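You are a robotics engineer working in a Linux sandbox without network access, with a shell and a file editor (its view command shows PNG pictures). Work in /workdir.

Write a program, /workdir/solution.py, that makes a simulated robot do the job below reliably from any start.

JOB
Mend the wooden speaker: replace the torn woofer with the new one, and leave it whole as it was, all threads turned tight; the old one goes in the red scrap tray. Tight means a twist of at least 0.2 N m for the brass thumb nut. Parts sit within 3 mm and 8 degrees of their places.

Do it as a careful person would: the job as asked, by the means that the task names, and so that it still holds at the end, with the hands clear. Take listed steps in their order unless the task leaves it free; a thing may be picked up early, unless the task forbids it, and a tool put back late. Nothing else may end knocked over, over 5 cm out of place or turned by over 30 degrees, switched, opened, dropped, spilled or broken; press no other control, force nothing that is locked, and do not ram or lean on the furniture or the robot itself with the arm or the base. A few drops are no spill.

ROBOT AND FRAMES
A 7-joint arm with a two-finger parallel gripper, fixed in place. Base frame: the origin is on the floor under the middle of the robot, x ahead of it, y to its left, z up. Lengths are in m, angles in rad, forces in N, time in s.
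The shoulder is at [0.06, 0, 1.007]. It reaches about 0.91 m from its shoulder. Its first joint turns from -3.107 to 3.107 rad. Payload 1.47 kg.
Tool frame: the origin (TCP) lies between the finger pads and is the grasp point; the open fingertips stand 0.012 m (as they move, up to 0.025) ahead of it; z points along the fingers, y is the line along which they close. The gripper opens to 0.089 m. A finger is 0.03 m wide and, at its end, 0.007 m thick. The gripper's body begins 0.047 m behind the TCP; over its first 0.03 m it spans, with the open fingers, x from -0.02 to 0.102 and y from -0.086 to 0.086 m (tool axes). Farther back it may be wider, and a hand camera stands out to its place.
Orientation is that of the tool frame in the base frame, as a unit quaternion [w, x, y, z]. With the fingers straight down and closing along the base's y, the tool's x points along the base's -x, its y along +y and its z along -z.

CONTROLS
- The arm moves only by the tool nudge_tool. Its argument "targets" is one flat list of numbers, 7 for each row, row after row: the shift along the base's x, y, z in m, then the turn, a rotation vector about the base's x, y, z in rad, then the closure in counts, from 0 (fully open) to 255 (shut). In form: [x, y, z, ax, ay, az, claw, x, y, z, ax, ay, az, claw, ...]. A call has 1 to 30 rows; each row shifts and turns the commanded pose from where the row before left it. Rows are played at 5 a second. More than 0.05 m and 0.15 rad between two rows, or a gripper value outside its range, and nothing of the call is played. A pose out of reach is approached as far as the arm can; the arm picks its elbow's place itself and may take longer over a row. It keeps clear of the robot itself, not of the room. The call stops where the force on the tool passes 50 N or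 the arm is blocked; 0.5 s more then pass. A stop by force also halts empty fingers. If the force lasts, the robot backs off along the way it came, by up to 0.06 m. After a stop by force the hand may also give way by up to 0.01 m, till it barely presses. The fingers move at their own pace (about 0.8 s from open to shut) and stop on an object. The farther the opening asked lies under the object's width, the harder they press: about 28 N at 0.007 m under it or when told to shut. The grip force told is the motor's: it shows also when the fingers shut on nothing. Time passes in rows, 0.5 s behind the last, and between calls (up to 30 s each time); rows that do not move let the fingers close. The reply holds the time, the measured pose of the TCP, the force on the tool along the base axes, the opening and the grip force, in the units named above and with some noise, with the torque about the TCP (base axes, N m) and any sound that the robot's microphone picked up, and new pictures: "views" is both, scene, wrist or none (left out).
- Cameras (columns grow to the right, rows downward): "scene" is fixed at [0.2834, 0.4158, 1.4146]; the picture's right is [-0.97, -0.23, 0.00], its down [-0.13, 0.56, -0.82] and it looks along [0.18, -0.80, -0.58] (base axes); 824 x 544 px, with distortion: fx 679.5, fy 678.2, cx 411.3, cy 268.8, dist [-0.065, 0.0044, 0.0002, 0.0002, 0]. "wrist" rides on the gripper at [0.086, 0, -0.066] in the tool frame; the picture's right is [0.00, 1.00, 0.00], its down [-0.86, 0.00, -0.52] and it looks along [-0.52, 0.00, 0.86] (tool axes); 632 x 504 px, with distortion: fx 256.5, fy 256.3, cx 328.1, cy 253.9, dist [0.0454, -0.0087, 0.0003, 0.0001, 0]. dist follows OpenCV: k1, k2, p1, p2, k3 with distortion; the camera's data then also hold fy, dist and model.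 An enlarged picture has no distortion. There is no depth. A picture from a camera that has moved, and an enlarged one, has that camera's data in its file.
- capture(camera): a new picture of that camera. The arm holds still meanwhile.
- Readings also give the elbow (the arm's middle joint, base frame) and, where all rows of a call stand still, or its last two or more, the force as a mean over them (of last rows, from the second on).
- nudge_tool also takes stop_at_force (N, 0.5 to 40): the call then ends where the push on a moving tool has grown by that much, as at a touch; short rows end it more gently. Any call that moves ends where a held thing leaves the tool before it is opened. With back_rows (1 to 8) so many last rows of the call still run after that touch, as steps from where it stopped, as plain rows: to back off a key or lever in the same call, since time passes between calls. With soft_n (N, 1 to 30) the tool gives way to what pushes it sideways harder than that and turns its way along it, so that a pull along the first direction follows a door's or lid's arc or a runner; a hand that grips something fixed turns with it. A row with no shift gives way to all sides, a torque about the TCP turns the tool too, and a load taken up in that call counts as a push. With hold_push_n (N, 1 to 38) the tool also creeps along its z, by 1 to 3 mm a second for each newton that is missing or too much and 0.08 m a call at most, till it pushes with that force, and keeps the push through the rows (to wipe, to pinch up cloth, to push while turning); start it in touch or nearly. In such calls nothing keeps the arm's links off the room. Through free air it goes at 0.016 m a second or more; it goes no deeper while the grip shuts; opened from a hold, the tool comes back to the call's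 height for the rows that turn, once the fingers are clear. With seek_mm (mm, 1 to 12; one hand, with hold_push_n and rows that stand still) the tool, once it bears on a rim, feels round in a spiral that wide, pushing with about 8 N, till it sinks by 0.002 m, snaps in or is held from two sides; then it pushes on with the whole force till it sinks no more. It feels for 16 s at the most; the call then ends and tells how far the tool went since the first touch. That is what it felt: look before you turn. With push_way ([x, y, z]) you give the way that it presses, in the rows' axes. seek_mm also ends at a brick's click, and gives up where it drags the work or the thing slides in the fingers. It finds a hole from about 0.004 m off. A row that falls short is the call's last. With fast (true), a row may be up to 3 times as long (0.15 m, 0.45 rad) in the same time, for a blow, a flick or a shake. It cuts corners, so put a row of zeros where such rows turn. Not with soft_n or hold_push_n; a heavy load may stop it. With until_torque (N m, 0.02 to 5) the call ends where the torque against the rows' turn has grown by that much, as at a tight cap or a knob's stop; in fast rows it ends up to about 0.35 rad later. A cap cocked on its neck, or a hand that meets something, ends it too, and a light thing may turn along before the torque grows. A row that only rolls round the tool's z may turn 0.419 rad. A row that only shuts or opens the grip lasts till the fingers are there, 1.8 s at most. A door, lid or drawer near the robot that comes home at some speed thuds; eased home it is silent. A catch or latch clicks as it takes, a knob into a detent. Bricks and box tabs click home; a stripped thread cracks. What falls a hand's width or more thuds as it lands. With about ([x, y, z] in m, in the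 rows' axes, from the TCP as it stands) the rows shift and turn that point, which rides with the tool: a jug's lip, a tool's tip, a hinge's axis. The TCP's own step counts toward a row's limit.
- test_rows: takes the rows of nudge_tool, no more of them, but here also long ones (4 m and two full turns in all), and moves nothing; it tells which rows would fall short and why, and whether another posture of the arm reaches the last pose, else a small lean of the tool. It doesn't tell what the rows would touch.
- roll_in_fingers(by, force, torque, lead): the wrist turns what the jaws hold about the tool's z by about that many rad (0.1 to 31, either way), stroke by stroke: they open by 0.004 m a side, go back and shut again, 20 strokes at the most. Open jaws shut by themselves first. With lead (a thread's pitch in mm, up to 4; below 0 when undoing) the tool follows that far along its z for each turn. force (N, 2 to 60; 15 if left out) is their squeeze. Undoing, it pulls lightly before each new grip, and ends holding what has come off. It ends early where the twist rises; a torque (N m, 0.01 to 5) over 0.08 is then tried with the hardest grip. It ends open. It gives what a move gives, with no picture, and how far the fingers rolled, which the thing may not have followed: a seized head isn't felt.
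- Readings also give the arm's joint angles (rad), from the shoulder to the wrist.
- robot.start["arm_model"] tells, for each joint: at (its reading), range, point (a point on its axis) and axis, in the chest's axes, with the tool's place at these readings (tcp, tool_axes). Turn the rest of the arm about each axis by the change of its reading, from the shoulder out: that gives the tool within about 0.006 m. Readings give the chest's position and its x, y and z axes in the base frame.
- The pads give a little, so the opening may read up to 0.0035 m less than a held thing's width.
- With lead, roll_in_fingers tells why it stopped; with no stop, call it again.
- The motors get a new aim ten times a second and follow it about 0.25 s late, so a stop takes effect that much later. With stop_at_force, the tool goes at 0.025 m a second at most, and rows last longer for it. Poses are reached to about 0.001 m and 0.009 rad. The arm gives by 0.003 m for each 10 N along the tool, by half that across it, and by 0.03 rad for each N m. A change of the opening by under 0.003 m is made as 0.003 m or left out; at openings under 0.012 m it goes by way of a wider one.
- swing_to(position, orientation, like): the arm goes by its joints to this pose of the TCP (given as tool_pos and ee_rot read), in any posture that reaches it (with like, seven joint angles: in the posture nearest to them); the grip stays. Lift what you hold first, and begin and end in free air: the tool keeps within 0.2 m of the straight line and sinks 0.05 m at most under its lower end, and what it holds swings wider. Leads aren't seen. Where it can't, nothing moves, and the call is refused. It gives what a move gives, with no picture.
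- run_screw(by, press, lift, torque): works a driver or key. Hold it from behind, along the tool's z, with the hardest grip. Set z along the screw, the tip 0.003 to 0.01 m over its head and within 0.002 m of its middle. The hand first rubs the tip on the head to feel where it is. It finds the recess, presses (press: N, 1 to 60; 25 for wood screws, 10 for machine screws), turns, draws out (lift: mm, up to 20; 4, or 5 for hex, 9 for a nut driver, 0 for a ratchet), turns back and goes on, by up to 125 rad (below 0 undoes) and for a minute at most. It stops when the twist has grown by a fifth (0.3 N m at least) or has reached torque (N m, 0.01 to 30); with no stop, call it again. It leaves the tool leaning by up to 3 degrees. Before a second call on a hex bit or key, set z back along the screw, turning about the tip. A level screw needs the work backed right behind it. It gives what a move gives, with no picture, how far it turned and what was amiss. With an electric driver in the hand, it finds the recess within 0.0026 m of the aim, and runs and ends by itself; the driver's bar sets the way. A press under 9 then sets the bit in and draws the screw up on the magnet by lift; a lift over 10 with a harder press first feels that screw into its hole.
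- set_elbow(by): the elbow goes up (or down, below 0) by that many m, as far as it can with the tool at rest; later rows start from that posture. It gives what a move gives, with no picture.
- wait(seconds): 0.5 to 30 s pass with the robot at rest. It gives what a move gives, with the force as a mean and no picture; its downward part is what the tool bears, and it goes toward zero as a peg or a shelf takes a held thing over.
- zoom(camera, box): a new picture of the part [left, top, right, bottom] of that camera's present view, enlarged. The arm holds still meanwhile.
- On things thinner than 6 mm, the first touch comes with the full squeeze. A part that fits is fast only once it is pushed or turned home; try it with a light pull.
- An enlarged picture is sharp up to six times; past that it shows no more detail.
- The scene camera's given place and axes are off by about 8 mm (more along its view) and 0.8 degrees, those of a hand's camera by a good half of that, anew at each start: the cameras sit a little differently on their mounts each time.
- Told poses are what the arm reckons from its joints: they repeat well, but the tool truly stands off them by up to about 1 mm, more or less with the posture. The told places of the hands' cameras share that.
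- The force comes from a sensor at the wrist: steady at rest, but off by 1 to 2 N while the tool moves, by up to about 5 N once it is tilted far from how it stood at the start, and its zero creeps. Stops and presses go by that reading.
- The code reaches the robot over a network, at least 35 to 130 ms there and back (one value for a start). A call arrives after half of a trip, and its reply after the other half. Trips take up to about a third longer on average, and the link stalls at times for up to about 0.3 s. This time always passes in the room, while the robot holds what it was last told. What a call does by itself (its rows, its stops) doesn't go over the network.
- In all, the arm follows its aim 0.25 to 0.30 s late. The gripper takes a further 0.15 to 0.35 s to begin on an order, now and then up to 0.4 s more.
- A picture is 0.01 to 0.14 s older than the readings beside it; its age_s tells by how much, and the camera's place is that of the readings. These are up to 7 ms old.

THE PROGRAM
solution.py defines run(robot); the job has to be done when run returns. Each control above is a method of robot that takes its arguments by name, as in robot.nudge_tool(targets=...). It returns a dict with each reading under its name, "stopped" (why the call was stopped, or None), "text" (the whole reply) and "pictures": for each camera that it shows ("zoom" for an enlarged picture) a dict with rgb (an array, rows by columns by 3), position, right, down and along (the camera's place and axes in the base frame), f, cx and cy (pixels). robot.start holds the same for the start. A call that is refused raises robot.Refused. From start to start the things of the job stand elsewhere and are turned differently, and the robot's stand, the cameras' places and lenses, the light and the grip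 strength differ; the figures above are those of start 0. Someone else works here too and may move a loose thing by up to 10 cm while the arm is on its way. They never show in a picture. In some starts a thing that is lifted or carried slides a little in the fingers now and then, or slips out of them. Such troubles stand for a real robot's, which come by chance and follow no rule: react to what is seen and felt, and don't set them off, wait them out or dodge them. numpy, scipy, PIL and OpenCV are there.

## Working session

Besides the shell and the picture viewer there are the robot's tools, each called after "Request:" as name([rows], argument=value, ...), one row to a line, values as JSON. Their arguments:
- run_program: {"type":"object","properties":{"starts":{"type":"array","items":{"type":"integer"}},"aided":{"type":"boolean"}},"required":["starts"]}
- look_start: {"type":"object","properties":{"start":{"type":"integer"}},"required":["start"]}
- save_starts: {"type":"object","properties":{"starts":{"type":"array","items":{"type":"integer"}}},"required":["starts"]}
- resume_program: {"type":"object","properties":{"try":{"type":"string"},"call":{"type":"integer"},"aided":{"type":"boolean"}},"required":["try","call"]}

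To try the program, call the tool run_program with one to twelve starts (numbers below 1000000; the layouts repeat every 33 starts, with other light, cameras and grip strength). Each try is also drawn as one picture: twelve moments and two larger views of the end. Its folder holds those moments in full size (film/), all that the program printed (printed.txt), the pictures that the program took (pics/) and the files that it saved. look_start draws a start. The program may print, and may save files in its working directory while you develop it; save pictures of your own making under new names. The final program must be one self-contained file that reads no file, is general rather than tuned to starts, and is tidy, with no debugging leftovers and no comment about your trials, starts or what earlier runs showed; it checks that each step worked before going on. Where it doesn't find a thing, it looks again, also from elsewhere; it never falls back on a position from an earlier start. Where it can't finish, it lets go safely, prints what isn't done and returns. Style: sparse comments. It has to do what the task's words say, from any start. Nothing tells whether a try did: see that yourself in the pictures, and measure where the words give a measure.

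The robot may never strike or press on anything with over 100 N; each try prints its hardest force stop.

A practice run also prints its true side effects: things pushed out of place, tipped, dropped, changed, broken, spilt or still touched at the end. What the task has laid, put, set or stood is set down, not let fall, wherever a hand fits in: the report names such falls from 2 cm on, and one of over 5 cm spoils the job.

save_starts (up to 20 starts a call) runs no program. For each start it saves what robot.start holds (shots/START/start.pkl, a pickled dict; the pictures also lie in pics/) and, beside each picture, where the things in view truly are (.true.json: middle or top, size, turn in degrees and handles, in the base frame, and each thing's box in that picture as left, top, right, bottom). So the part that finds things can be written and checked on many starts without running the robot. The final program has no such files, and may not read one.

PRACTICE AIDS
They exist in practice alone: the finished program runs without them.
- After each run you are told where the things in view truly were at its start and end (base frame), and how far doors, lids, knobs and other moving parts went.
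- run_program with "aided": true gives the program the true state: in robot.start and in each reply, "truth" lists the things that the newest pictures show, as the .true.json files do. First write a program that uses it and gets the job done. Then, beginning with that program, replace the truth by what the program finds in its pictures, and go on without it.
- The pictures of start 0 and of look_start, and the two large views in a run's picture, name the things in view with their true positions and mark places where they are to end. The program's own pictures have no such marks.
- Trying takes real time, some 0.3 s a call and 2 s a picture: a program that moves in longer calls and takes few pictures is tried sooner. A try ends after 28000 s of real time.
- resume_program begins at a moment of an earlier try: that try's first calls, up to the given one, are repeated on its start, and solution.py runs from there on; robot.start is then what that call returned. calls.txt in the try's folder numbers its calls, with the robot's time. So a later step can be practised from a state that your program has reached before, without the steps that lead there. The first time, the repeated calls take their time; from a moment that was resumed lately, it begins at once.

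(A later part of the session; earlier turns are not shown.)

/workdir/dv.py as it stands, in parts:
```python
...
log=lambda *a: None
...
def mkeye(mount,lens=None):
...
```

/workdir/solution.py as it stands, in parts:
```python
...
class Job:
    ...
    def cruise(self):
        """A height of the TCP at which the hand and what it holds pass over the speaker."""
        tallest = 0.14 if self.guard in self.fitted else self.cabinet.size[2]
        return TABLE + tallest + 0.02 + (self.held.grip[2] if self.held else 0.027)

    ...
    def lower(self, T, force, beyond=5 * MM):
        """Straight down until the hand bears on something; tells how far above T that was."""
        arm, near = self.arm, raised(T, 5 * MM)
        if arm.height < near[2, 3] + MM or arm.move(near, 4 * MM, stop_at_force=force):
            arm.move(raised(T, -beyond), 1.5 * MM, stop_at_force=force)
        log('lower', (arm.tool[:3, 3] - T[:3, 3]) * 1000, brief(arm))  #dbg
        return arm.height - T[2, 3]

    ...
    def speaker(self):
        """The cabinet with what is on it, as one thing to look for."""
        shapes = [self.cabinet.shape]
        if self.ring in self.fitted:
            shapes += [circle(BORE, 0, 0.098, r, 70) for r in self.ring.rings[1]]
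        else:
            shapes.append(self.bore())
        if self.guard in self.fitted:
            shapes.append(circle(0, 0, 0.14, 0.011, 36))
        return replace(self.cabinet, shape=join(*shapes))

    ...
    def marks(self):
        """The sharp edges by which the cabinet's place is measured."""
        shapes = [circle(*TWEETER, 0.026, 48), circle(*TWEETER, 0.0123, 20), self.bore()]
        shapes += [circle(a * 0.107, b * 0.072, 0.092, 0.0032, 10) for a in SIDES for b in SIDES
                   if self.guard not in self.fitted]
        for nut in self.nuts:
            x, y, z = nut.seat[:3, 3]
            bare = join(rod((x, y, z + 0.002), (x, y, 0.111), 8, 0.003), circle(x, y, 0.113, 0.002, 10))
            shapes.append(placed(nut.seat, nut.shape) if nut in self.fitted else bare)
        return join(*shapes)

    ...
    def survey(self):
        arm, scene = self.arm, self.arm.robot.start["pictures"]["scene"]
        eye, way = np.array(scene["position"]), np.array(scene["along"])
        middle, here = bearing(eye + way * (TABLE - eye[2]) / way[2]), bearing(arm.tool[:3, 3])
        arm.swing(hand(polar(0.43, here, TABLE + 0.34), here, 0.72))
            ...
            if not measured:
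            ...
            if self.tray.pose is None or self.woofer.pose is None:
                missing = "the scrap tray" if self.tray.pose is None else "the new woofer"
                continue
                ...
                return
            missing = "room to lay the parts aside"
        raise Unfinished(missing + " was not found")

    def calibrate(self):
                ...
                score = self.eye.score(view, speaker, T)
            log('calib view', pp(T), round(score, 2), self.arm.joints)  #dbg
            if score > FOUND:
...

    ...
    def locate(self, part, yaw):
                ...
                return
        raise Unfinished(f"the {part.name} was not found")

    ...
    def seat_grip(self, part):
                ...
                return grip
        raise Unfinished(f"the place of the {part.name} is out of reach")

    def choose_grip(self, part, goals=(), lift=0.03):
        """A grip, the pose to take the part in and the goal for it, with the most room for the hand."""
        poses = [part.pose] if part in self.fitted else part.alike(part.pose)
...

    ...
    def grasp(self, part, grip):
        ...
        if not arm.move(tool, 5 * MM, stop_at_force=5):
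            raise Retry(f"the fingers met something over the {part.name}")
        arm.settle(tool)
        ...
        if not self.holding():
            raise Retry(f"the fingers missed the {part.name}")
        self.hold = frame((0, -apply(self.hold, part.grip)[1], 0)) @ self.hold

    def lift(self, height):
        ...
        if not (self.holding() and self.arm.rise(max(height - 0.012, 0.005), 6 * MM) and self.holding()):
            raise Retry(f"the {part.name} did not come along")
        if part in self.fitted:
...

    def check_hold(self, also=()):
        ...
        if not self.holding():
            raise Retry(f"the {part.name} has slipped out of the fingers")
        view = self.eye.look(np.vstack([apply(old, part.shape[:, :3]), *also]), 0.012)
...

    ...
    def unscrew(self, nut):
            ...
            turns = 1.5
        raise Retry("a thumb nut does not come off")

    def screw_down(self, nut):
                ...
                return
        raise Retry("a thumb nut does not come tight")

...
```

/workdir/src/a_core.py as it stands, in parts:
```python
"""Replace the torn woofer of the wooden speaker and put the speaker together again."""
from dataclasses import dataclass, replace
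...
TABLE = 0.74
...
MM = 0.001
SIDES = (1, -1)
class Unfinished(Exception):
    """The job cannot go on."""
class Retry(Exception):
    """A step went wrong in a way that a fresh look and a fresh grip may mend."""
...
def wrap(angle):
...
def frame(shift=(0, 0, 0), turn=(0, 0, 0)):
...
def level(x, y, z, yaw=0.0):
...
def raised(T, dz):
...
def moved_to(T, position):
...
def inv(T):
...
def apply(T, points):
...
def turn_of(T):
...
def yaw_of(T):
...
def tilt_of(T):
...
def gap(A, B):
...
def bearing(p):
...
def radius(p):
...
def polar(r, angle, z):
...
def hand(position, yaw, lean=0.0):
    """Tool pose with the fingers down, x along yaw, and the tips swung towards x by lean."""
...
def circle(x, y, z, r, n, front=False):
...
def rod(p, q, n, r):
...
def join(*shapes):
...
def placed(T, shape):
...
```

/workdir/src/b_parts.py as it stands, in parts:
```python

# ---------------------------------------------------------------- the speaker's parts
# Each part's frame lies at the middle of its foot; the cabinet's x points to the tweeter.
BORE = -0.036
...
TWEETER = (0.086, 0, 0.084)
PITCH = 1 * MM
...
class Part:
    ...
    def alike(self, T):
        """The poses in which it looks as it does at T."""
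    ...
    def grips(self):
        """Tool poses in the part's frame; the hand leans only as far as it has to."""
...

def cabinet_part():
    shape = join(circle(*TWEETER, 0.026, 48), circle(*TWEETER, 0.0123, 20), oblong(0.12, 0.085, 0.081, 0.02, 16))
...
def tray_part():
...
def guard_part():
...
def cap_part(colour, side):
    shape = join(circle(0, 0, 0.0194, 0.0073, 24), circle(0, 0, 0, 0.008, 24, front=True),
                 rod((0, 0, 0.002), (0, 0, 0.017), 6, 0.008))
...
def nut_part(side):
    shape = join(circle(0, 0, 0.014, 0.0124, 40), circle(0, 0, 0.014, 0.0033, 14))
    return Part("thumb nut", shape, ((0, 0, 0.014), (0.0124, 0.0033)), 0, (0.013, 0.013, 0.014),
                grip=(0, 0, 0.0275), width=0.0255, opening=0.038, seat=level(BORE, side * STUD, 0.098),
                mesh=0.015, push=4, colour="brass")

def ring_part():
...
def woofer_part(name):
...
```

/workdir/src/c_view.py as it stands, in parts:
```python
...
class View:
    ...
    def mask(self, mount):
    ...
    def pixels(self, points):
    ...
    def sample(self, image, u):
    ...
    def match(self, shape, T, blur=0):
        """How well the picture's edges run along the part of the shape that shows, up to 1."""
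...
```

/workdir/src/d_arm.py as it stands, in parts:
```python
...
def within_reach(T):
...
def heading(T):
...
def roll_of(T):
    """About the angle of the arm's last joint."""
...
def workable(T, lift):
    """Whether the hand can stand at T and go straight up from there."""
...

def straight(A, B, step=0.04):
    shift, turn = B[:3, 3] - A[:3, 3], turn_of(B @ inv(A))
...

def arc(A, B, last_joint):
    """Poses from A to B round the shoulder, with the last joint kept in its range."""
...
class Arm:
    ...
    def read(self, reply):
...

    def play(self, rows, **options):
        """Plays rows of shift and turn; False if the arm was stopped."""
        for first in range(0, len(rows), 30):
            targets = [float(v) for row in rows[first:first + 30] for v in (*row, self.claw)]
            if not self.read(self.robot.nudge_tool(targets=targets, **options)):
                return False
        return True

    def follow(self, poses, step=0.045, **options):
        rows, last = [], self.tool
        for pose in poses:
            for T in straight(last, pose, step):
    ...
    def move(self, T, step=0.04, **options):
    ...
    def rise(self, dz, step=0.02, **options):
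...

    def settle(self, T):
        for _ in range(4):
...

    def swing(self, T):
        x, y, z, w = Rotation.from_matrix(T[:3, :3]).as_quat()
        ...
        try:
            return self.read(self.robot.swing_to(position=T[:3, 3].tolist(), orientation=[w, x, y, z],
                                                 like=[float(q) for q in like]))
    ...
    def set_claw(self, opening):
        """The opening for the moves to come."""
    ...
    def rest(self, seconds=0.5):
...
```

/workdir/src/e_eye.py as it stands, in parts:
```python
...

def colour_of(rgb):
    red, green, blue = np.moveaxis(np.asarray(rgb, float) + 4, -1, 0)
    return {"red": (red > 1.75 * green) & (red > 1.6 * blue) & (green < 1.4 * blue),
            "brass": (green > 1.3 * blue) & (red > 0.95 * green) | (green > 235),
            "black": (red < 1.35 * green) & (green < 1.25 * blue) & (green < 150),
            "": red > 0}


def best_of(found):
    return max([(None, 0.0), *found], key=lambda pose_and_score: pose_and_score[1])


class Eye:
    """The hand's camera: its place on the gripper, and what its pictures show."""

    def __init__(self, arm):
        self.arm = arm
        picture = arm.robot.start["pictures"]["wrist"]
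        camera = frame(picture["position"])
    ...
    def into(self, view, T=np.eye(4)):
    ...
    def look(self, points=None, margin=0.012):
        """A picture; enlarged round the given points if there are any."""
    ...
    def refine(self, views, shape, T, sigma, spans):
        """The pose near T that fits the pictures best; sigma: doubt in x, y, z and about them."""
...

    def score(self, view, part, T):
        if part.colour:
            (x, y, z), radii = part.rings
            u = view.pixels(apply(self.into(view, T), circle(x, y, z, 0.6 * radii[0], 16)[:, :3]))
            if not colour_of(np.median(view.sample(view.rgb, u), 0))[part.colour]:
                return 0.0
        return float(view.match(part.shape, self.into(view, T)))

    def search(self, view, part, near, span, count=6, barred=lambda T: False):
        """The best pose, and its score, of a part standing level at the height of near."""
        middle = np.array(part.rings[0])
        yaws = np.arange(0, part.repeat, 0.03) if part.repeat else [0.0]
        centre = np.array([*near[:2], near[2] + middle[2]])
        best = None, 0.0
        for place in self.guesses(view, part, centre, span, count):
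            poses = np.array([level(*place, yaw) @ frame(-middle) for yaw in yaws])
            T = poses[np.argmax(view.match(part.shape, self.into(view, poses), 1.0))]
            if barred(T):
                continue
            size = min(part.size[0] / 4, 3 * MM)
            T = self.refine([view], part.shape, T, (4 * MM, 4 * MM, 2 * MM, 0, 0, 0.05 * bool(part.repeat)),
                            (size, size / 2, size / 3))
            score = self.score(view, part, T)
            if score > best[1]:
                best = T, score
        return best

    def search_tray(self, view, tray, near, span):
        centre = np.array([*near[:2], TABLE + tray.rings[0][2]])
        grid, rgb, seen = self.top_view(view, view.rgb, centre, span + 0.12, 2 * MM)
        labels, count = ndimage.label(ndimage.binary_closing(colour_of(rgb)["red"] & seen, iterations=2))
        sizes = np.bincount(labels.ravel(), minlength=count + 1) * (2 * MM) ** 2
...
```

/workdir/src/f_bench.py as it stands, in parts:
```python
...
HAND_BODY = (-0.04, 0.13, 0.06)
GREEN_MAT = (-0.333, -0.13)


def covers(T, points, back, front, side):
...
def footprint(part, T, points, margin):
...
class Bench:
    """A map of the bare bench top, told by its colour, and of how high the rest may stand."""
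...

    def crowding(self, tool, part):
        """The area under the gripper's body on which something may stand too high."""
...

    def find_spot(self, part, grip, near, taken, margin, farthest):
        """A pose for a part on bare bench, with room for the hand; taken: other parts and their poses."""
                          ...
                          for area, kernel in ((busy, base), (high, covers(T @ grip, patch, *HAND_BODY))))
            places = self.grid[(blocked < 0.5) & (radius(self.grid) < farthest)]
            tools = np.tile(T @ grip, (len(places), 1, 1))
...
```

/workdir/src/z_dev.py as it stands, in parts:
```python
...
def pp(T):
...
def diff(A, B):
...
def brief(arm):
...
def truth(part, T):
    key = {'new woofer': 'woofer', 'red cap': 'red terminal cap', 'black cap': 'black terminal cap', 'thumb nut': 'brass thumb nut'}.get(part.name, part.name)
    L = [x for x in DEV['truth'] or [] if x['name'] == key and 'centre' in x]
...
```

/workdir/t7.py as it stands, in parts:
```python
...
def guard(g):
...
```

```bash
cd /workdir && cp -r src src_017 && python - <<'EOF'
p='src/d_arm.py'; s=open(p).read()
a=s.index("    def play(self"); b=s.index("    def follow(self")
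s=s[:a]+'''    def play(self, rows, **options):
        """Plays rows of shift and turn; False if the arm was stopped."""
        # The robot rounds each row to four places, so what is left over goes into the next.
        rows = np.diff(np.round(np.cumsum([np.zeros(6), *rows], 0), 4), axis=0)
        for first in range(0, len(rows), 30):
            targets = [float(v) for row in rows[first:first + 30] for v in (*row, self.claw)]
            if not self.read(self.robot.nudge_tool(targets=targets, **options)):
                return False
        return True

'''+s[b:]
a=s.index("    def settle(self"); b=s.index("    def swing(self")
s=s[:a]+'''    def is_at(self, T, distance, angle):
        return (np.linalg.norm((T[:3, 3] - self.tool[:3, 3]) * (1, 1, 0.5)) < distance
                and np.linalg.norm(turn_of(T @ inv(self.tool))) < angle)

    def settle(self, T, distance=0.45 * MM):
        for share in (1.0, 0.7, 0.6, 0.5):
            if self.is_at(T, distance, 0.007):
                break
            self.move(between(self.tool, T, share), 0.015, stop_at_force=8)
        log('   settled', share, diff(T, self.tool))  #dbg

    def travel(self, T, cruise):
        """Up to the cruising height, across, and gently down to T."""
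        up, over = (within_reach(raised(P, max(0, cruise - P[2, 3]))) for P in (self.tool, T))
        if not self.follow([up, up, *arc(up, over, self.joints[6]), over]):
            return False
        if abs(self.joints[4]) > 0.3:
            self.read(self.robot.set_elbow(by=0.2))
        if not self.is_at(over, 0.02, 0.1):
            log('   off course', diff(over, self.tool), self.joints)  #dbg
            if not (self.rise(0.05) and self.swing(within_reach(raised(over, 0.05))) and self.move(over)):
                return False
        return over[2, 3] < T[2, 3] + MM or self.move(within_reach(T), 0.02, stop_at_force=7)

'''+s[b:]
a=s.index("def straight("); b=s.index("def arc(")
s=s[:a]+'''def between(A, B, share):
    return moved_to(frame(turn=share * turn_of(B @ inv(A))) @ A, A[:3, 3] + share * (B[:3, 3] - A[:3, 3]))


def straight(A, B, step):
    length, turn = np.linalg.norm(B[:3, 3] - A[:3, 3]), np.linalg.norm(turn_of(B @ inv(A)))
    n = int(max(1, np.ceil(length / step), np.ceil(turn / 0.13)))
    return [between(A, B, k / n) for k in range(1, n + 1)]


'''+s[b:]
open(p,'w').write(s)

p='src/e_eye.py'; s=open(p).read()
a=s.index("def colour_of"); b=s.index("def best_of")
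s=s[:a]+'''def colour_of(rgb):
    red, green, blue = np.moveaxis(np.asarray(rgb, float) + 4, -1, 0)
    deep_red = (red > 1.75 * green) & (red > 1.6 * blue) & (green < 1.4 * blue)
    return {"deep red": deep_red,
            "red": deep_red | (red > 1.25 * green) & (green < 1.08 * blue),
            "brass": (green > 1.3 * blue) & (red > 0.95 * green) | (green > 235),
            "black": (red < 1.25 * green) & (green < 1.25 * blue) & (green < 190)}


def scatter(sizes, count=1500):
    """Shifts and turns spread evenly up to the given sizes."""
    x = np.random.default_rng(0).uniform(-1, 1, (count, 6)) * sizes
    T = np.tile(np.eye(4), (count, 1, 1))
    T[:, :3, :3], T[:, :3, 3] = Rotation.from_rotvec(x[:, 3:]).as_matrix(), x[:, :3]
    return T


'''+s[b:]
s=s.replace('colour_of(rgb)["red"] & seen','colour_of(rgb)["deep red"] & seen')
a=s.index("    def score(self"); b=s.index("    def search(self")
s=s[:a]+'''    def score(self, view, part, T):
        return float(view.match(part.shape, self.into(view, T)))

    def has_colour(self, view, part, T):
        inside = join(*[circle(0, 0, z, 0.7 * part.size[0], 16) for z in np.linspace(0, part.size[2], 3)])
        rgb = view.sample(view.rgb, view.pixels(apply(self.into(view, T), inside[:, :3])))
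        return not part.colour or colour_of(rgb)[part.colour].mean() > 0.3

    def track(self, view, part, T, sizes, pivot=None):
        """The pose and score of a part that may have left T by shifts and turns of these sizes."""
        pivot = T if pivot is None else pivot
        poses = pivot @ scatter(sizes) @ inv(pivot) @ T
        blur = round(MM * view.focal[0] / np.linalg.norm(self.into(view, T)[:3, 3]), 1)
        likely = poses[np.argsort(-view.match(part.shape, self.into(view, poses), blur))[:3]]
        sigma = np.ravel(np.abs(np.reshape(sizes, (2, 3)) @ (inv(pivot) @ T)[:3, :3])) / 2
        spans = np.array([3, 1.5, 0.8, 0.6] if part.repeat else [2, 1, 0.5]) * MM
        fits = [self.refine([view], part.shape, P, sigma, spans) for P in (T, *likely)]
        scores = np.array([self.score(view, part, P) for P in fits])
        best = np.argmax(scores - (0, 0.05, 0.05, 0.05))
        return fits[best], scores[best]

'''+s[b:]
s=s.replace('''            score = self.score(view, part, T)
            if score > best[1]:
                best = T, score
        return best

    def search_tray''','''            score = self.score(view, part, T)
            if score > best[1] and self.has_colour(view, part, T):
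                best = T, score
        return best

    def search_tray''')
open(p,'w').write(s)

p='src/b_parts.py'; s=open(p).read()
s=s.replace("circle(0, 0, 0.014, 0.0124, 40)","circle(0, 0, 0.014, 0.0123, 40)").replace("(0.0124, 0.0033)","(0.0123, 0.0033)")
s=s.replace("grip=(0, 0, 0.0275), width=0.0255, opening=0.038","grip=(0, 0, 0.0285), width=0.0255, opening=0.038")
s=s.replace("circle(0, 0, 0.0194, 0.0073, 24)","circle(0, 0, 0.0194, 0.0072, 24)")
open(p,'w').write(s)
EOF
cat > src/g_job.py <<'EOF'


# ---------------------------------------------------------------- the job

FOUND = 0.42
SEEN = 0.3
ROLL_STEP = 0.415
ROLL_STOP = 2.85
THREAD_TURNS = 6.3
TWIST = 0.32


class Job:
    def __init__(self, robot):
        self.arm = Arm(robot)
        self.eye = Eye(self.arm)
        self.cabinet, self.tray = cabinet_part(), tray_part()
        self.torn, self.woofer = woofer_part("torn woofer"), woofer_part("new woofer")
        self.ring, self.guard = ring_part(), guard_part()
        self.nuts = [nut_part(side) for side in SIDES]
        self.caps = [cap_part("red", -1), cap_part("black", 1)]
        self.fitted = [self.torn, self.ring, *self.nuts, *self.caps, self.guard]
        self.things = [self.cabinet, self.tray, self.woofer, *self.fitted]
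        self.bench = None
        self.held = None
        self.hold = None

    def steps(self):
        # Both nuts go on before either is tightened, or the ring tips up and jams.
        return [(self.survey, self.cabinet),
                *[(self.take_off, part) for part in (self.guard, *self.caps, *self.nuts, self.ring)],
                (self.scrap, self.torn),
                *[(self.put_on, part) for part in (self.woofer, self.ring, *self.nuts)],
                *[(self.tighten, nut) for nut in (self.nuts[1], *self.nuts)],
                *[(self.put_on, part) for part in (*self.caps, self.guard)]]

    def attempt(self, step, part):
        for tries in range(6):
            try:
                if tries:
                    self.recover()
                return step(part)
            except Retry as trouble:
                log('RETRY', trouble, brief(self.arm))  #dbg
                print(f"{trouble}; trying again")
        raise Unfinished("one step went wrong time after time")

    def recover(self):
        self.empty_hand()
        if self.bench:
            self.locate(self.cabinet)

    def empty_hand(self):
        part = self.held
        if self.holding() and part not in self.fitted:
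            self.arm.rise(part.mesh + 0.01, 4 * MM, stop_at_force=12)
            self.lay_aside(part)
        elif part:
            self.let_go()

    def withdraw(self):
        for _ in range(2):
            try:
                self.empty_hand()
            except (Retry, Unfinished):
                pass
        if self.held:
            self.lower(moved_to(self.arm.tool, (*self.arm.tool[:2, 3], TABLE + self.held.grip[2])), 4)
            self.let_go()
        self.arm.rise(max(0.0, TABLE + 0.26 - self.arm.height), 0.04)

    # ------------------------------------------------------------ getting about

    def cruise(self):
        """A height of the TCP at which the hand and what it holds pass over the speaker."""
        tallest = 0.14 if self.guard in self.fitted else self.cabinet.size[2]
        return TABLE + tallest + 0.02 + (self.held.grip[2] if self.held else 0.027)

    def go(self, T):
        if not self.arm.travel(T, self.cruise()):
            raise Retry("the hand was stopped on its way")

    def lower(self, T, force, beyond=5 * MM):
        """Straight down until the hand bears on something; tells how far above T that was."""
        arm, near = self.arm, raised(T, 5 * MM)
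        if arm.height < near[2, 3] + MM or arm.move(near, 3 * MM, stop_at_force=force):
            arm.move(raised(T, -beyond), 1.5 * MM, stop_at_force=force)
        log('lower', force, (arm.tool[:3, 3] - T[:3, 3]) * 1000, brief(arm))  #dbg
        return arm.height - T[2, 3]

    def viewpoint(self, part, yaw):
        place = part.pose[:3, 3]
        if yaw is None:
            yaw = bearing(place)
        T = hand((*place[:2], self.cruise()), yaw) @ frame((0.45 * part.size[0] - 0.055, 0, 0))
        if workable(T, 0):
            return T
        return within_reach(hand(polar(radius(place) - 0.12, bearing(place), self.cruise() + 0.03),
                                 bearing(place), 0.6))

    def look_at(self, part, margin=0.015):
        return self.eye.look(apply(part.pose, part.shape[:, :3]), margin)

    # ------------------------------------------------------------ the cabinet

    def seat(self, part):
        return self.cabinet.pose @ part.seat

    def place_cabinet(self, T):
        self.cabinet.pose = level(*T[:2, 3], TABLE, yaw_of(T))
        for part in self.fitted:
            part.pose = self.seat(part)

    def on_cabinet(self, T):
        return bool(footprint(self.cabinet, self.cabinet.pose, T[:3, 3], 0.01))

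    def bore(self):
        filled = self.torn in self.fitted or self.woofer in self.fitted
        return circle(BORE, 0, 0.0843, 0.04, 60) if filled else circle(BORE, 0, 0.082, 0.0468, 60)

    def speaker(self):
        """The cabinet with what is on it, as one thing to look for."""
        shapes = [self.cabinet.shape]
        if self.ring in self.fitted:
            shapes += [circle(BORE, 0, 0.098, r, 70) for r in self.ring.rings[1]]
        else:
            shapes.append(self.bore())
        if self.guard in self.fitted:
            shapes.append(circle(0, 0, 0.14, 0.011, 36))
        return replace(self.cabinet, shape=join(*shapes))

    def marks(self):
        """The sharp edges by which the cabinet's place is measured."""
        shapes = [circle(*TWEETER, 0.026, 48), circle(*TWEETER, 0.0123, 20), self.bore()]
        shapes += [circle(a * 0.107, b * 0.072, 0.092, 0.0032, 10) for a in SIDES for b in SIDES
                   if self.guard not in self.fitted]
        for nut in self.nuts:
            x, y, z = nut.seat[:3, 3]
            bare = join(rod((x, y, z + 0.002), (x, y, 0.111), 8, 0.003), circle(x, y, 0.113, 0.002, 10))
            shapes.append(placed(nut.seat, nut.shape) if nut in self.fitted else bare)
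        return join(*shapes)

    def measure_cabinet(self, view, T):
        return self.eye.refine([view], self.marks(), T, (MM, MM, 0.3 * MM, 0, 0, 0.01), np.array([1.5, 0.8, 0.6]) * MM)

    # ------------------------------------------------------------ finding

    def sweep(self, bearings, reach=0.43):
        views = []
        for angle in sorted(bearings, reverse=bool(bearing(self.arm.tool[:3, 3]) > np.mean(bearings))):
            if abs(angle) < 2.3:
                self.go(hand(polar(reach, angle, TABLE + 0.34), angle, 0.72))
                views.append(self.eye.look())
        return views

    def search(self, view, part, near, span):
        """A part's best pose and score on the bench, away from the things that it could be taken for."""
        if part is self.tray:
            return self.eye.search_tray(view, part, near, span)
        if part is self.cabinet:
            return self.eye.search(view, self.speaker(), near, span)
        others = [other for other in self.things if other is not part and other.pose is not None
                  and (other is self.cabinet or other.size == part.size)]
        return self.eye.search(view, part, near, span, count=6 if part.repeat else 20, barred=lambda T: any(
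            footprint(other, other.pose, T[:3, 3], 0) for other in others))

    def spot_in(self, views, part, errors=(0,)):
        T, score = best_of(self.search(view, part, polar(0.6, bearing(view.tool[:3, 3]), TABLE + dz), 0.45)
                           for view in views for dz in errors)
        log('spot_in', part.name, pp(T), round(score, 2))  #dbg
        return level(*T[:2, 3], TABLE, yaw_of(T)) if score > FOUND else None

    def survey(self, cabinet):
        arm, scene = self.arm, self.arm.robot.start["pictures"]["scene"]
        eye, way = np.array(scene["position"]), np.array(scene["along"])
        middle, here = bearing(eye + way * (TABLE - eye[2]) / way[2]), bearing(arm.tool[:3, 3])
        arm.rise(max(0.0, TABLE + 0.3 - arm.height))
        arm.swing(hand(polar(0.43, here, TABLE + 0.34), here, 0.72))
        views, missing, measured = [], "the speaker", False
        for offsets, reach in (((-1, -0.5, 0, 0.5, 1), 0.43), ((-1.45, -0.25, 0.75, 1.45), 0.38),
                               ((-2, -0.75, 0.25, 1.25, 2), 0.5)):
            views += self.sweep(middle + np.array(offsets), reach)
            if not measured:
                cabinet.pose = self.spot_in(views, cabinet, np.arange(-2, 3) * 5 * MM)
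                measured = cabinet.pose is not None and self.calibrate()
            if not measured:
                continue
            for view in views:
                view.mask(self.eye.mount)
            self.tray.pose, self.woofer.pose = self.spot_in(views, self.tray), self.spot_in(views, self.woofer)
            if self.tray.pose is None or self.woofer.pose is None:
                missing = "the scrap tray" if self.tray.pose is None else "the new woofer"
                continue
            self.bench = Bench(self.eye, views, self.tray, [cabinet, self.tray, self.woofer])
            if any(self.plan_spots(margin) for margin in (MARGINS[:1] if len(views) <= 5 else MARGINS)):
                return
            missing = "room to lay the parts aside"
        raise Unfinished(missing + " was not found")

    def calibrate(self):
        speaker, sightings = self.speaker(), []
        for k, roll in enumerate((-0.8, -2.3, 2.3, 0.8)):
            place = speaker.pose[:3, 3]
            T = hand((*place[:2], TABLE + 0.215), bearing(place) - roll) @ frame((0, 0.035 * (-1) ** k, 0))
            self.go(within_reach(T))
            self.arm.rest()
            view = self.look_at(speaker, 0.02)
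            T, score = best_of(self.eye.search(view, speaker, place + (0, 0, dz), 0.13)
                               for dz in np.arange(-4, 5) * 4 * MM)
            log('calib view', pp(T), round(score, 2), self.arm.joints)  #dbg
            if score > FOUND:
                T = self.eye.refine([view], speaker.shape, T, [5 * MM] * 3 + [0.01] * 3, np.array([3, 2, 1]) * MM)
                speaker.pose = level(*T[:2, 3], TABLE, yaw_of(T))
                sightings = [(v, P) for v, P in sightings if gap(P, T) < 0.04] + [(view, T)]
        if len(sightings) < 3:
            return False
        shape = join(self.marks(), placed(self.guard.seat, self.guard.shape),
                     *[circle(BORE, 0, 0.098, r, 70) for r in self.ring.rings[1]])
        self.place_cabinet(self.eye.calibrate(shape, sightings))
        for view, _ in sightings:  #dbg
            log('residual', diff(self.cabinet.pose, self.measure_cabinet(view, self.cabinet.pose)))  #dbg
        return True

    def locate(self, part, yaw=None):
        """Looks closely at a thing that stands on the bench, and hunts for it if it has gone."""
        for misses in range(8):
            self.go(self.viewpoint(part, yaw))
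            self.arm.rest()
            view, old = self.look_at(part, 0.02), part.pose
            T, score = self.search(view, part, (*old[:2, 3], TABLE), 0.025)
            log('locate', part.name, pp(T), round(score, 2), diff(old, T), truth(part, T))  #dbg
            if score < FOUND:
                self.hunt(part, misses)
            elif part is self.cabinet:
                T = self.measure_cabinet(view, level(*T[:2, 3], TABLE, yaw_of(T)))
                log('   cabinet', diff(old, T))  #dbg
                if apart(part, old, T) < MM:
                    return
                self.place_cabinet(T)
                if misses > 2 and gap(old, T) < 0.003:
                    return
            else:
                T = level(*T[:2, 3], TABLE, yaw_of(T))
                part.pose = min(part.alike(T), key=lambda P: abs(wrap(yaw_of(P) - yaw_of(old))))
                if gap(old, T) < 0.012:
                    return
        raise Unfinished(f"the {part.name} was not found")

    def hunt(self, part, round_):
        """Searches the bench round the place where a thing was last seen, from several sides."""
        place = part.pose[:3, 3]
        for out, side in ((0, 0), (0, 0.14), (0, -0.14), (-0.14, 0), (0.14, 0))[round_ % 3:]:
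            r, angle = radius(place) + out, bearing(place) + side / radius(place)
            self.go(within_reach(hand(polar(max(r - 0.14, 0.32), angle, TABLE + 0.2 + part.size[0]), angle, 0.45)))
            self.arm.rest()
            T, score = self.search(self.eye.look(), part, polar(r, angle, TABLE), 0.17)
            log('hunt', part.name, pp(T), round(score, 2), truth(part, T))  #dbg
            if score > FOUND:
                part.pose = level(*T[:2, 3], TABLE, yaw_of(T))
                if part is self.cabinet:
                    self.place_cabinet(T)
                return
        raise Unfinished(f"the {part.name} was not found")

    # ------------------------------------------------------------ room for the parts

    def find_spot(self, part, grip, margins=MARGINS):
        taken = [(other, T) for other in self.things if other is not part
                 for T in (other.pose, other.spot) if T is not None]
        for margin in margins:
            spot = self.bench.find_spot(part, grip, self.seat(part) @ grip, taken, margin)
            if spot is not None:
                return spot
        return None

    def plan_spots(self, margin):
        """Sets room aside for each part that will have to stand on the bench."""
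        parts = [self.guard, self.ring, self.woofer, *self.nuts, *self.caps]
        for part in parts:
            part.spot = None
        for part in parts:
            grip = self.choose_grip(part)[0] if part is self.woofer else self.seat_grip(part)
            if part is not self.woofer or grip is not None and tilt_of(grip) > 0.01:
                part.spot = self.find_spot(part, grip, [margin])
                log('spot', part.name, pp(part.spot), margin)  #dbg
                if part.spot is None:
                    return False
        return True

    def lay_aside(self, part):
        spot = self.find_spot(part, inv(self.hold))
        if spot is None:
            raise Unfinished(f"there is no room to put the {part.name} down")
        try:
            self.set_down(spot)
        except Retry:
            if self.holding():
                self.bench.bar(part, spot)
            raise
        part.spot = None

    # ------------------------------------------------------------ gripping

    def seat_grip(self, part):
        for grip in part.grips():
            if workable(self.seat(part) @ grip, part.mesh + 0.02):
                return grip
        raise Unfinished(f"the place of the {part.name} is out of reach")

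    def choose_grip(self, part, goals=(), lift=0.03):
        """A grip, the pose to take the part in and the goal for it, with the most room for the hand."""
        seated = self.on_cabinet(part.pose)
        options, least = [], None
        for rank, grip in enumerate(part.grips()):
            if least is not None and tilt_of(grip) > least + 0.01:
                break
            for goal in [T for T in goals if workable(T @ grip, lift)] if goals else [None]:
                for pose in [part.pose] if seated else part.alike(part.pose):
                    if workable(pose @ grip, 0.03 + part.mesh * seated):
                        least = tilt_of(grip)
                        ends = [T @ grip for T in (pose, goal) if T is not None]
                        cost = 0.1 * rank + 0.05 * abs(roll_of(ends[0]) - roll_of(ends[-1]))
                        cost += 2000 * sum(self.bench.crowding(T, part) for T in ends)
                        options.append((cost, grip, pose, goal))
        return min(options, key=lambda option: option[0])[1:] if options else (None, None, None)

    def holding(self):
        return self.held is not None and -0.005 < self.arm.opening - self.held.width < 0.004

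    def grasp(self, part, grip):
        arm = self.arm
        arm.set_claw(part.opening)
        self.go(raised(part.pose @ grip, 0.03))
        arm.settle(raised(part.pose @ grip, 0.03), 0.8 * MM)
        view = self.look_at(part)
        T, score = self.eye.track(view, part, part.pose, (5 * MM, 5 * MM, 0.3 * MM, 0, 0, 0.05 * bool(part.repeat)))
        log('last look', part.name, diff(part.pose, T), round(score, 2), truth(part, T))  #dbg
        if score < SEEN or gap(T, part.pose) > 4 * MM:
            raise Retry(f"the {part.name} is not where it was")
        if not self.on_cabinet(T):
            part.pose = moved_to(T, (*T[:2, 3], part.pose[2, 3]))
        tool = part.pose @ grip
        arm.settle(raised(tool, 0.03), 0.8 * MM)
        if not arm.move(tool, 4 * MM, stop_at_force=5):
            arm.rise(0.02, 0.01)
            raise Retry(f"the fingers met something over the {part.name}")
        arm.settle(tool, 0.6 * MM)
        arm.grip(0)
        self.held, self.hold = part, inv(arm.tool) @ part.pose
        log('grasp', part.name, diff(tool, arm.tool), round(tilt_of(grip), 2), brief(arm))  #dbg
        if not self.holding():
            raise Retry(f"the fingers missed the {part.name}")
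        if part not in self.fitted:
            self.hold = frame((0, -apply(self.hold, part.grip)[1], 0)) @ self.hold

    def lift(self, height):
        arm, part = self.arm, self.held
        freed = arm.rise(0.012, 2 * MM) and self.holding()
        log('lift', brief(arm))  #dbg
        if freed and part in self.fitted:
            self.fitted.remove(part)
        if not (freed and arm.rise(max(height - 0.012, 0.005), 6 * MM) and self.holding()):
            raise Retry(f"the {part.name} did not come along")

    def check_hold(self):
        """Measures how the part sits in the fingers; tells by how much that has changed."""
        arm, part = self.arm, self.held
        if not self.holding():
            raise Retry(f"the {part.name} has slipped out of the fingers")
        old = part.pose = arm.tool @ self.hold
        view = self.look_at(part)
        sizes = (8 * MM, MM, 8 * MM, 0.03, 0.2, 0.1) if part.repeat else (6 * MM, 0.5 * MM, 6 * MM, 0, 0.15, 0)
        T, score = self.eye.track(view, part, old, sizes, arm.tool @ frame((0, 0, 0.015)))
        change = apart(part, old, T)
        log('hold', part.name, diff(old, T), round(score, 2), round(self.eye.score(view, part, old), 2), truth(part, T))  #dbg
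        if score < SEEN or not part.repeat and change < 1.5 * MM:
            return 0.0
        self.hold = inv(view.tool) @ T
        return change

    def let_go(self):
        arm, part = self.arm, self.held
        if part not in self.fitted:
            T = arm.tool @ self.hold
            part.pose = level(*T[:2, 3], TABLE, yaw_of(T))
        arm.grip(part.opening)
        self.held = None
        arm.rise(0.03, 0.01)

    def set_down(self, goal):
        part = self.held
        self.go(raised(goal, 0.04) @ inv(self.hold))
        if self.check_hold() > 1.5 * MM:
            self.arm.settle(raised(goal, 0.04) @ inv(self.hold), MM)
        short = self.lower(goal @ inv(self.hold), 3.5)
        if not self.holding() or not -4 * MM < short < 6 * MM:
            raise Retry(f"the {part.name} did not come down where it should")
        self.let_go()
        part.pose = goal

    # ------------------------------------------------------------ threads

    def spin(self, nut, way, turns, **options):
        """Turns the gripped nut stroke by stroke, following its thread; way 1 undoes."""
        arm, angle = self.arm, 2 * np.pi * turns
        floor = self.seat(nut)[2, 3] + nut.grip[2] - MM
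        while angle > ROLL_STEP:
            if ROLL_STOP + way * arm.joints[6] < min(angle, 2.0):
                arm.set_claw(nut.opening)
                count = int((ROLL_STOP - way * arm.joints[6]) / ROLL_STEP)
                arm.play([np.zeros(6)] * 3 + [(0, 0, 0, 0, 0, -way * ROLL_STEP)] * count)
                arm.grip(0)
            if not self.holding():
                raise Retry("the fingers lost a thumb nut")
            before = arm.joints[6]
            climb = way * ROLL_STEP * PITCH / (2 * np.pi) * (way > 0 or arm.height > floor)
            count = int(min(ROLL_STOP + way * before, angle) / ROLL_STEP)
            arm.play([(0, 0, climb, 0, 0, way * ROLL_STEP)] * count, **options)
            log('   stroke', count, arm.tool[:3, 3] * 1000, brief(arm))  #dbg
            turned = way * (before - arm.joints[6])
            if arm.stopped or turned < 0.1:
                return
            angle -= turned

    def on_thread(self):
        """Tries the gripped nut with a light pull."""
        arm, bottom = self.arm, self.arm.tool
        fast = not arm.rise(4 * MM, MM, stop_at_force=4)
        log('pull', fast, diff(bottom, arm.tool), brief(arm))  #dbg
        if fast:
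            arm.move(bottom)
        return fast

    def unscrew(self, nut):
        for turns in (THREAD_TURNS + 0.7, 1.5, 1.5, 3):
            self.spin(nut, 1, turns)
            if not self.on_thread():
                return
        raise Retry("a thumb nut does not come off")

    def run_down(self, nut):
        """Starts the nut on its thread and leaves it a turn short of the ring."""
        arm = self.arm
        axis = self.seat(nut)[:3, 3]
        if np.linalg.norm(arm.tool[:2, 3] - axis[:2]) > 1.3 * MM or tilt_of(arm.tool) > 0.03:
            arm.grip(nut.opening)
            arm.settle(hand(axis + (0, 0, THREAD_TURNS * PITCH + nut.grip[2]), heading(arm.tool)))
            arm.grip(0)
        self.spin(nut, -1, THREAD_TURNS - 1, until_torque=0.15)
        if not self.on_thread():
            raise Retry("a thumb nut did not take its thread")

    def tighten(self, nut):
        arm = self.arm
        if nut not in self.fitted:
            self.put_on(nut)
        self.grasp(nut, self.seat_grip(nut))
        for _ in range(3):
            arm.read(arm.robot.roll_in_fingers(by=12, lead=PITCH / MM, force=30, torque=TWIST))
            log('tighten', arm.tool[:3, 3] * 1000, brief(arm))  #dbg
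            if "torque asked" in arm.stopped:
                self.let_go()
                return self.inspect(nut, self.seat(nut))
            arm.settle(hand(self.seat(nut)[:3, 3] + nut.grip, heading(arm.tool)))
            arm.grip(0)
            if not self.on_thread():
                self.fitted.remove(nut)
                break
        raise Retry("a thumb nut does not come tight")

    # ------------------------------------------------------------ taking apart

    def pull_out(self, part, grip):
        self.grasp(part, grip)
        if part in self.nuts:
            self.unscrew(part)
        self.lift(part.mesh + 0.01)

    def take_off(self, part):
        if part not in self.fitted:
            return self.locate(part)
        self.locate(self.cabinet, heading(part.pose @ self.seat_grip(part)))
        self.pull_out(part, self.seat_grip(part))
        self.lay_aside(part)

    def scrap(self, part):
        tray = self.tray
        self.locate(tray)
        goals = [T @ level(-0.0165, 0, 0.004) for T in tray.alike(tray.pose)]
        self.locate(self.cabinet if part in self.fitted else part)
        grip, _, goal = self.choose_grip(part, goals, 0.04)
        if grip is None:
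            raise Unfinished("the scrap tray is out of reach")
        self.pull_out(part, grip)
        self.set_down(goal)
        self.inspect(part, goal)

    # ------------------------------------------------------------ putting together

    def fetch(self, part):
        """Takes a part in a grip that suits its place; one that is too far for that is brought nearer first."""
        for _ in range(3):
            grip, pose, _ = self.choose_grip(part, [self.seat(part)], part.mesh + 0.02)
            self.locate(part, None if grip is None else heading(pose @ grip))
            grip, pose, _ = self.choose_grip(part, [self.seat(part)], part.mesh + 0.02)
            suits = grip is not None and tilt_of(grip) < tilt_of(self.seat_grip(part)) + 0.06
            if not suits:
                grip, pose, _ = self.choose_grip(part)
            if grip is None:
                break
            part.pose = pose
            self.grasp(part, grip)
            self.lift(0.02)
            if suits:
                return
            self.lay_aside(part)
        raise Unfinished(f"the {part.name} is out of reach")

    def hover(self, part, seat):
        """Holds the part just over its posts, studs or sockets, as it truly sits in the fingers."""
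        for _ in range(3):
            self.arm.settle(raised(seat, part.mesh + 0.008) @ inv(self.hold), 0.8 * MM)
            if self.check_hold() < 1.5 * MM:
                break
        self.arm.settle(raised(seat, part.mesh + 0.003) @ inv(self.hold))

    def insert(self, part):
        arm = self.arm
        stop = THREAD_TURNS * PITCH * (part in self.nuts)
        self.go(raised(self.seat(part), part.mesh + 0.01) @ inv(self.hold))
        for shift in [(0, 0, 0)] * 2 + list(circle(0, 0, 0, 1.3 * MM, 5)[:, :3]):
            seat = self.seat(part) @ frame(shift)
            self.hover(part, seat)
            home = raised(seat, stop) @ inv(self.hold)
            short = self.lower(home, 4)
            if part.push and short < part.mesh - 3 * MM:
                short = self.lower(home, part.push, 0.014)
            if not self.holding():
                raise Retry(f"the {part.name} has slipped out of the fingers")
            if short < 2 * MM:
                return
            arm.rise(home[2, 3] - stop + part.mesh + 0.008 - arm.height, 3 * MM)
        raise Retry(f"the {part.name} does not go into its place")

    def inspect(self, part, goal):
        """Looks whether a part that was just let go of is where it should be."""
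        part.pose = goal
        view = self.look_at(part)
        sizes = (3 * MM, 3 * MM, 8 * MM, 0.08, 0.08, 0.05) if part.repeat else (0.3 * MM, 0.3 * MM, 0.012, 0, 0, 0)
        T, score = self.eye.track(view, part, goal, sizes)
        log('inspect', part.name, diff(goal, T), round(score, 2), round(apart(part, goal, T) * 1000, 1), truth(part, T))  #dbg

    def put_on(self, part):
        self.fetch(part)
        self.insert(part)
        if part in self.nuts:
            self.run_down(part)
        self.fitted.append(part)
        self.let_go()
        self.inspect(part, self.seat(part))


def run(robot):
    job = Job(robot)
    steps = job.steps()
    try:
        while steps:
            job.attempt(*steps[0])
            steps.pop(0)
    except (Unfinished, robot.Refused) as trouble:
        print(f"Stopped: {trouble}. Not done:",
              ", ".join(f"{step.__name__.replace('_', ' ')} the {part.name}" for step, part in steps))
    job.withdraw()
EOF
python - <<'EOF'
p='/workdir/src/f_bench.py'; s=open(p).read()
s=s.replace("GREEN_MAT = (-0.333, -0.13)\n","GREEN_MAT = (-0.333, -0.13)\nMARGINS = (0.02, 0.012, 0.006)\n")
s=s.replace("def find_spot(self, part, grip, near, taken, margin, farthest):","def find_spot(self, part, grip, near, taken, margin):")
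s=s.replace("(radius(self.grid) < farthest)","(radius(self.grid) < 0.69)")
s=s.replace('''    def crowding(''','''    def bar(self, part, T):
        self.bare &= ~footprint(part, T, self.grid, 0.02)

    def crowding(''')
open(p,'w').write(s)
p='/workdir/src/b_parts.py'; s=open(p).read()
s=s.replace('''def cabinet_part():''','''def apart(part, A, B):
    """How far the part's points lie from each other in two poses, at the most."""
    return np.linalg.norm(apply(A, part.shape[:, :3]) - apply(B, part.shape[:, :3]), axis=1).max()


def cabinet_part():''')
s=s.replace("mesh=0.015, push=4, colour","mesh=0.015, colour")
open(p,'w').write(s)
p='/workdir/src/z_dev.py'; s=open(p).read()
s=s.replace("'new woofer': 'woofer',","'new woofer': 'woofer', 'cabinet': 'speaker cabinet', 'scrap tray': 'red scrap tray',")
open(p,'w').write(s)
EOF
cat > t18.py <<'EOF'
from dv import *
P={p.name:p for p in (guard_part(),ring_part(),woofer_part('new woofer'),woofer_part('torn woofer'),nut_part(1),cap_part('red',-1),cap_part('black',1))}
rng=np.random.default_rng(1)
for run in ('017_start0','017_start8'):
  for v in views(run):
    if not v.P['held']: continue
    part=P[v.P['held']]; eye=mkeye(v.P['mount']); old=v.tool@v.P['hold']; piv=v.tool@frame((0,0,.015)); t0=time.time()
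    sizes = (8 * MM, MM, 8 * MM, 0.03, 0.2, 0.1) if part.repeat else (6 * MM, 0.5 * MM, 6 * MM, 0, 0.15, 0)
    T,s=eye.track(v,part,old,sizes,piv); dt=time.time()-t0
    out=[]
    for k in range(3):
        x=rng.uniform(-1,1,6)*sizes*.8; W=piv@frame(x[:3],x[3:])@inv(piv)@T
        T2,s2=eye.track(v,part,W,sizes,piv); out.append('%.1f->%.1f(%.2f)'%(apart(part,W,T)*1000,apart(part,T2,T)*1000,s2))
    D=inv(old)@T
    print(v.P['call'],part.name,(D[:3,3]*1000).round(1),np.degrees(turn_of(D)).round(1),'%.2f'%s,*out,'%.1fs'%dt)
EOF
python t18.py
```

```text
45 wire guard [-0.5 -0.1 -0. ] [ 0.4  0.5 -0.1] 0.49 12.9->0.2(0.49) 13.3->4.0(0.41) 16.6->0.0(0.49) 0.3s
48 wire guard [-0.2  0.  -0. ] [0.  0.1 0.1] 0.53 13.0->4.6(0.44) 17.5->0.1(0.53) 11.2->3.0(0.45) 0.2s
70 red cap [-1.  -0.  -1.2] [-0.  -0.4 -0. ] 0.65 4.5->5.2(0.42) 3.4->0.3(0.64) 5.1->9.5(0.43) 0.1s
74 red cap [-1.  -0.  -1.2] [ 0.  -0.4  0. ] 0.65 5.5->0.5(0.63) 3.3->0.7(0.43) 5.2->0.4(0.59) 0.1s
96 black cap [-1.  -0.  -1.2] [ 0.  -0.5  0. ] 0.62 4.8->0.2(0.63) 5.0->0.3(0.62) 4.5->0.1(0.61) 0.1s
99 black cap [-1.  -0.  -1.2] [ 0.  -0.6  0. ] 0.63 2.6->0.1(0.60) 4.0->0.3(0.60) 4.9->0.2(0.63) 0.1s
147 thumb nut [-0.1 -0.  -0.7] [ 0.  -2.1  0. ] 0.11 5.7->5.5(0.19) 2.5->8.0(0.17) 2.5->4.0(0.72) 0.1s
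150 thumb nut [-0.4 -0.  -4.5] [-0.  -0.2  0. ] 0.70 4.7->0.4(0.71) 5.5->0.2(0.72) 5.2->0.2(0.72) 0.1s
198 thumb nut [ 0.9 -0.  -3.5] [ 0.  0. -0.] 0.63 2.1->0.1(0.65) 5.3->0.5(0.71) 4.2->1.9(0.58) 0.1s
202 thumb nut [ 0.1  0.1 -4.1] [-0.   0.6  0. ] 0.71 1.2->0.4(0.72) 4.0->2.3(0.52) 6.1->1.3(0.52) 0.1s
224 clamp ring [ 0.2 -0.   0.3] [-0.2  0.1 -0.1] 0.65 16.1->7.0(0.52) 14.0->0.1(0.66) 9.6->1.5(0.62) 0.1s
227 clamp ring [-0. -0. -0.] [ 0.   0.1 -0.1] 0.61 9.8->0.6(0.60) 11.3->3.2(0.54) 7.9->0.2(0.61) 0.1s
252 torn woofer [ 0.2  0.  -0.2] [-0.   0.1  0.1] 0.69 15.8->4.4(0.57) 10.7->4.5(0.57) 10.7->0.2(0.69) 0.1s
255 torn woofer [ 0.3 -0.   0.1] [ 0.  -0.3 -0.1] 0.74 13.6->0.6(0.73) 11.0->0.6(0.74) 8.6->0.6(0.74) 0.1s
275 new woofer [0.1 0.1 0.4] [-0.  -0.  -0.2] 0.76 13.5->0.1(0.76) 10.1->0.2(0.75) 13.8->11.2(0.42) 0.1s
284 new woofer [-0.1 -0.  -0. ] [-0.   0.   0.2] 0.70 9.1->0.5(0.70) 10.9->0.1(0.70) 16.1->0.2(0.70) 0.1s
312 clamp ring [0.2 0.6 0.2] [-0.2  0.1  0.2] 0.61 18.1->0.5(0.62) 14.2->0.1(0.61) 4.7->6.3(0.55) 0.1s
321 clamp ring [ 0. -0. -0.] [-0.1  0.   0. ] 0.67 8.3->0.2(0.68) 4.3->0.3(0.67) 19.1->1.0(0.63) 0.1s
349 thumb nut [ 0.5 -0.1 -0.1] [-0.   0.1  0. ] 0.71 3.0->2.7(0.50) 4.2->1.2(0.63) 4.6->10.1(0.14) 0.1s
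358 thumb nut [ 0.7  0.  -0.1] [-0.  -0.1 -0. ] 0.66 2.9->1.8(0.66) 3.5->0.2(0.66) 3.3->1.8(0.66) 0.1s
411 thumb nut [ 0.9 -0.1  0.5] [ 0.  -0.2 -0. ] 0.63 5.3->13.1(0.18) 3.3->5.1(0.42) 3.2->8.4(0.38) 0.1s
420 thumb nut [-0.1  0.  -0.4] [ 0.   0.2 -0. ] 0.66 2.9->2.8(0.63) 3.4->3.1(0.65) 1.4->0.2(0.66) 0.1s
44 wire guard [-0.  -0.1  0.2] [ 0.4  0.  -0.1] 0.53 23.9->2.3(0.44) 9.8->3.2(0.45) 14.8->1.2(0.43) 0.2s
47 wire guard [ 0.  -0.  -0.2] [-0.  -0.   0.1] 0.58 21.0->0.3(0.58) 8.5->0.7(0.57) 11.4->0.2(0.59) 0.2s
69 red cap [-1.5 -0.2 -1.1] [ 0.  -0.6  0. ] 0.64 2.8->0.1(0.65) 5.2->0.2(0.64) 3.7->0.2(0.65) 0.1s
72 red cap [-1.4 -0.2 -0.6] [ 0.  -0.4  0. ] 0.66 5.6->3.0(0.26) 5.2->0.3(0.67) 3.4->0.3(0.67) 0.1s
94 black cap [-1.6 -0.1 -1.4] [-0.  -0.6 -0. ] 0.67 4.2->0.3(0.66) 5.4->0.2(0.67) 4.8->0.2(0.66) 0.1s
97 black cap [-1.6 -0.1 -1.3] [-0.  -0.6 -0. ] 0.68 5.7->0.3(0.68) 4.8->0.4(0.68) 3.4->0.2(0.68) 0.1s
148 thumb nut [-1.1 -0.  -4.3] [-0.  -0.1 -0. ] 0.75 5.0->0.7(0.72) 2.9->0.5(0.78) 3.8->3.7(0.54) 0.1s
151 thumb nut [-2.  -0.2 -5.1] [0.  0.3 0. ] 0.63 3.4->4.0(0.48) 2.3->2.0(0.80) 6.0->3.7(0.48) 0.1s
202 thumb nut [-1.2 -0.2 -4.8] [-0.  -0.2 -0. ] 0.78 5.2->0.0(0.78) 4.8->0.1(0.77) 4.0->0.7(0.76) 0.1s
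205 thumb nut [-2.9 -0.1  5.1] [-0.   6.3 -0. ] 0.21 5.8->2.8(0.16) 0.4->0.3(0.17) 2.6->0.1(0.21) 0.1s
227 clamp ring [ 0.3 -0.1  0.3] [-0.1  0.   0.1] 0.72 6.3->0.1(0.72) 10.0->0.2(0.72) 12.5->0.2(0.74) 0.1s
230 clamp ring [-0.  -0.1 -0.1] [ 0.1 -0.1  0.4] 0.68 7.7->0.7(0.67) 13.0->0.7(0.67) 9.9->0.3(0.66) 0.1s
255 torn woofer [-0.2  0.2  0.2] [ 0.1 -0.1  0.2] 0.72 10.6->0.4(0.71) 20.3->0.1(0.72) 9.1->3.9(0.60) 0.1s
258 torn woofer [-0.2 -0.1 -0.1] [-0.1  0.1 -0.1] 0.76 6.9->0.6(0.76) 16.1->0.6(0.75) 12.0->0.1(0.76) 0.1s
283 new woofer [ 0.4  0.5 -1.9] [ 0.6 -0.8 -1.2] 0.66 9.3->1.8(0.67) 7.7->2.4(0.67) 13.8->0.6(0.66) 0.1s
304 new woofer [-0.2  0.   0.1] [-0.  0.  0.] 0.80 12.8->0.3(0.80) 7.3->0.5(0.80) 7.6->1.1(0.74) 0.1s
313 new woofer [0.2 0.  0.1] [ 0.1 -0.1  0.2] 0.74 8.2->0.1(0.74) 15.3->0.1(0.74) 17.0->5.4(0.61) 0.1s
341 clamp ring [ 0.2 -0.4 -0.1] [-0.1  0.  -0.2] 0.69 20.4->0.6(0.69) 9.5->0.6(0.66) 17.0->1.4(0.67) 0.1s
350 clamp ring [ 0.  0. -0.] [-0.  -0.  -0.3] 0.74 10.7->0.9(0.71) 15.4->0.4(0.74) 12.1->0.3(0.72) 0.1s
378 thumb nut [-0.2  0.  -0.4] [-0.  -0.2 -0. ] 0.76 1.2->0.6(0.77) 5.6->0.9(0.74) 3.9->3.4(0.65) 0.1s
387 thumb nut [-0.3  0.  -0.4] [-0.  -0.1 -0. ] 0.71 4.8->0.6(0.67) 5.6->1.5(0.64) 5.0->0.1(0.70) 0.1s
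442 thumb nut [0.1 0.  0.1] [ 0.   0.1 -0. ] 0.83 6.5->4.4(0.62) 4.4->0.7(0.82) 2.6->7.8(0.50) 0.1s
451 thumb nut [0.4 0.1 0.3] [ 0.   0.8 -0. ] 0.74 6.2->0.4(0.75) 6.7->0.3(0.75) 4.2->2.4(0.71) 0.1s
```

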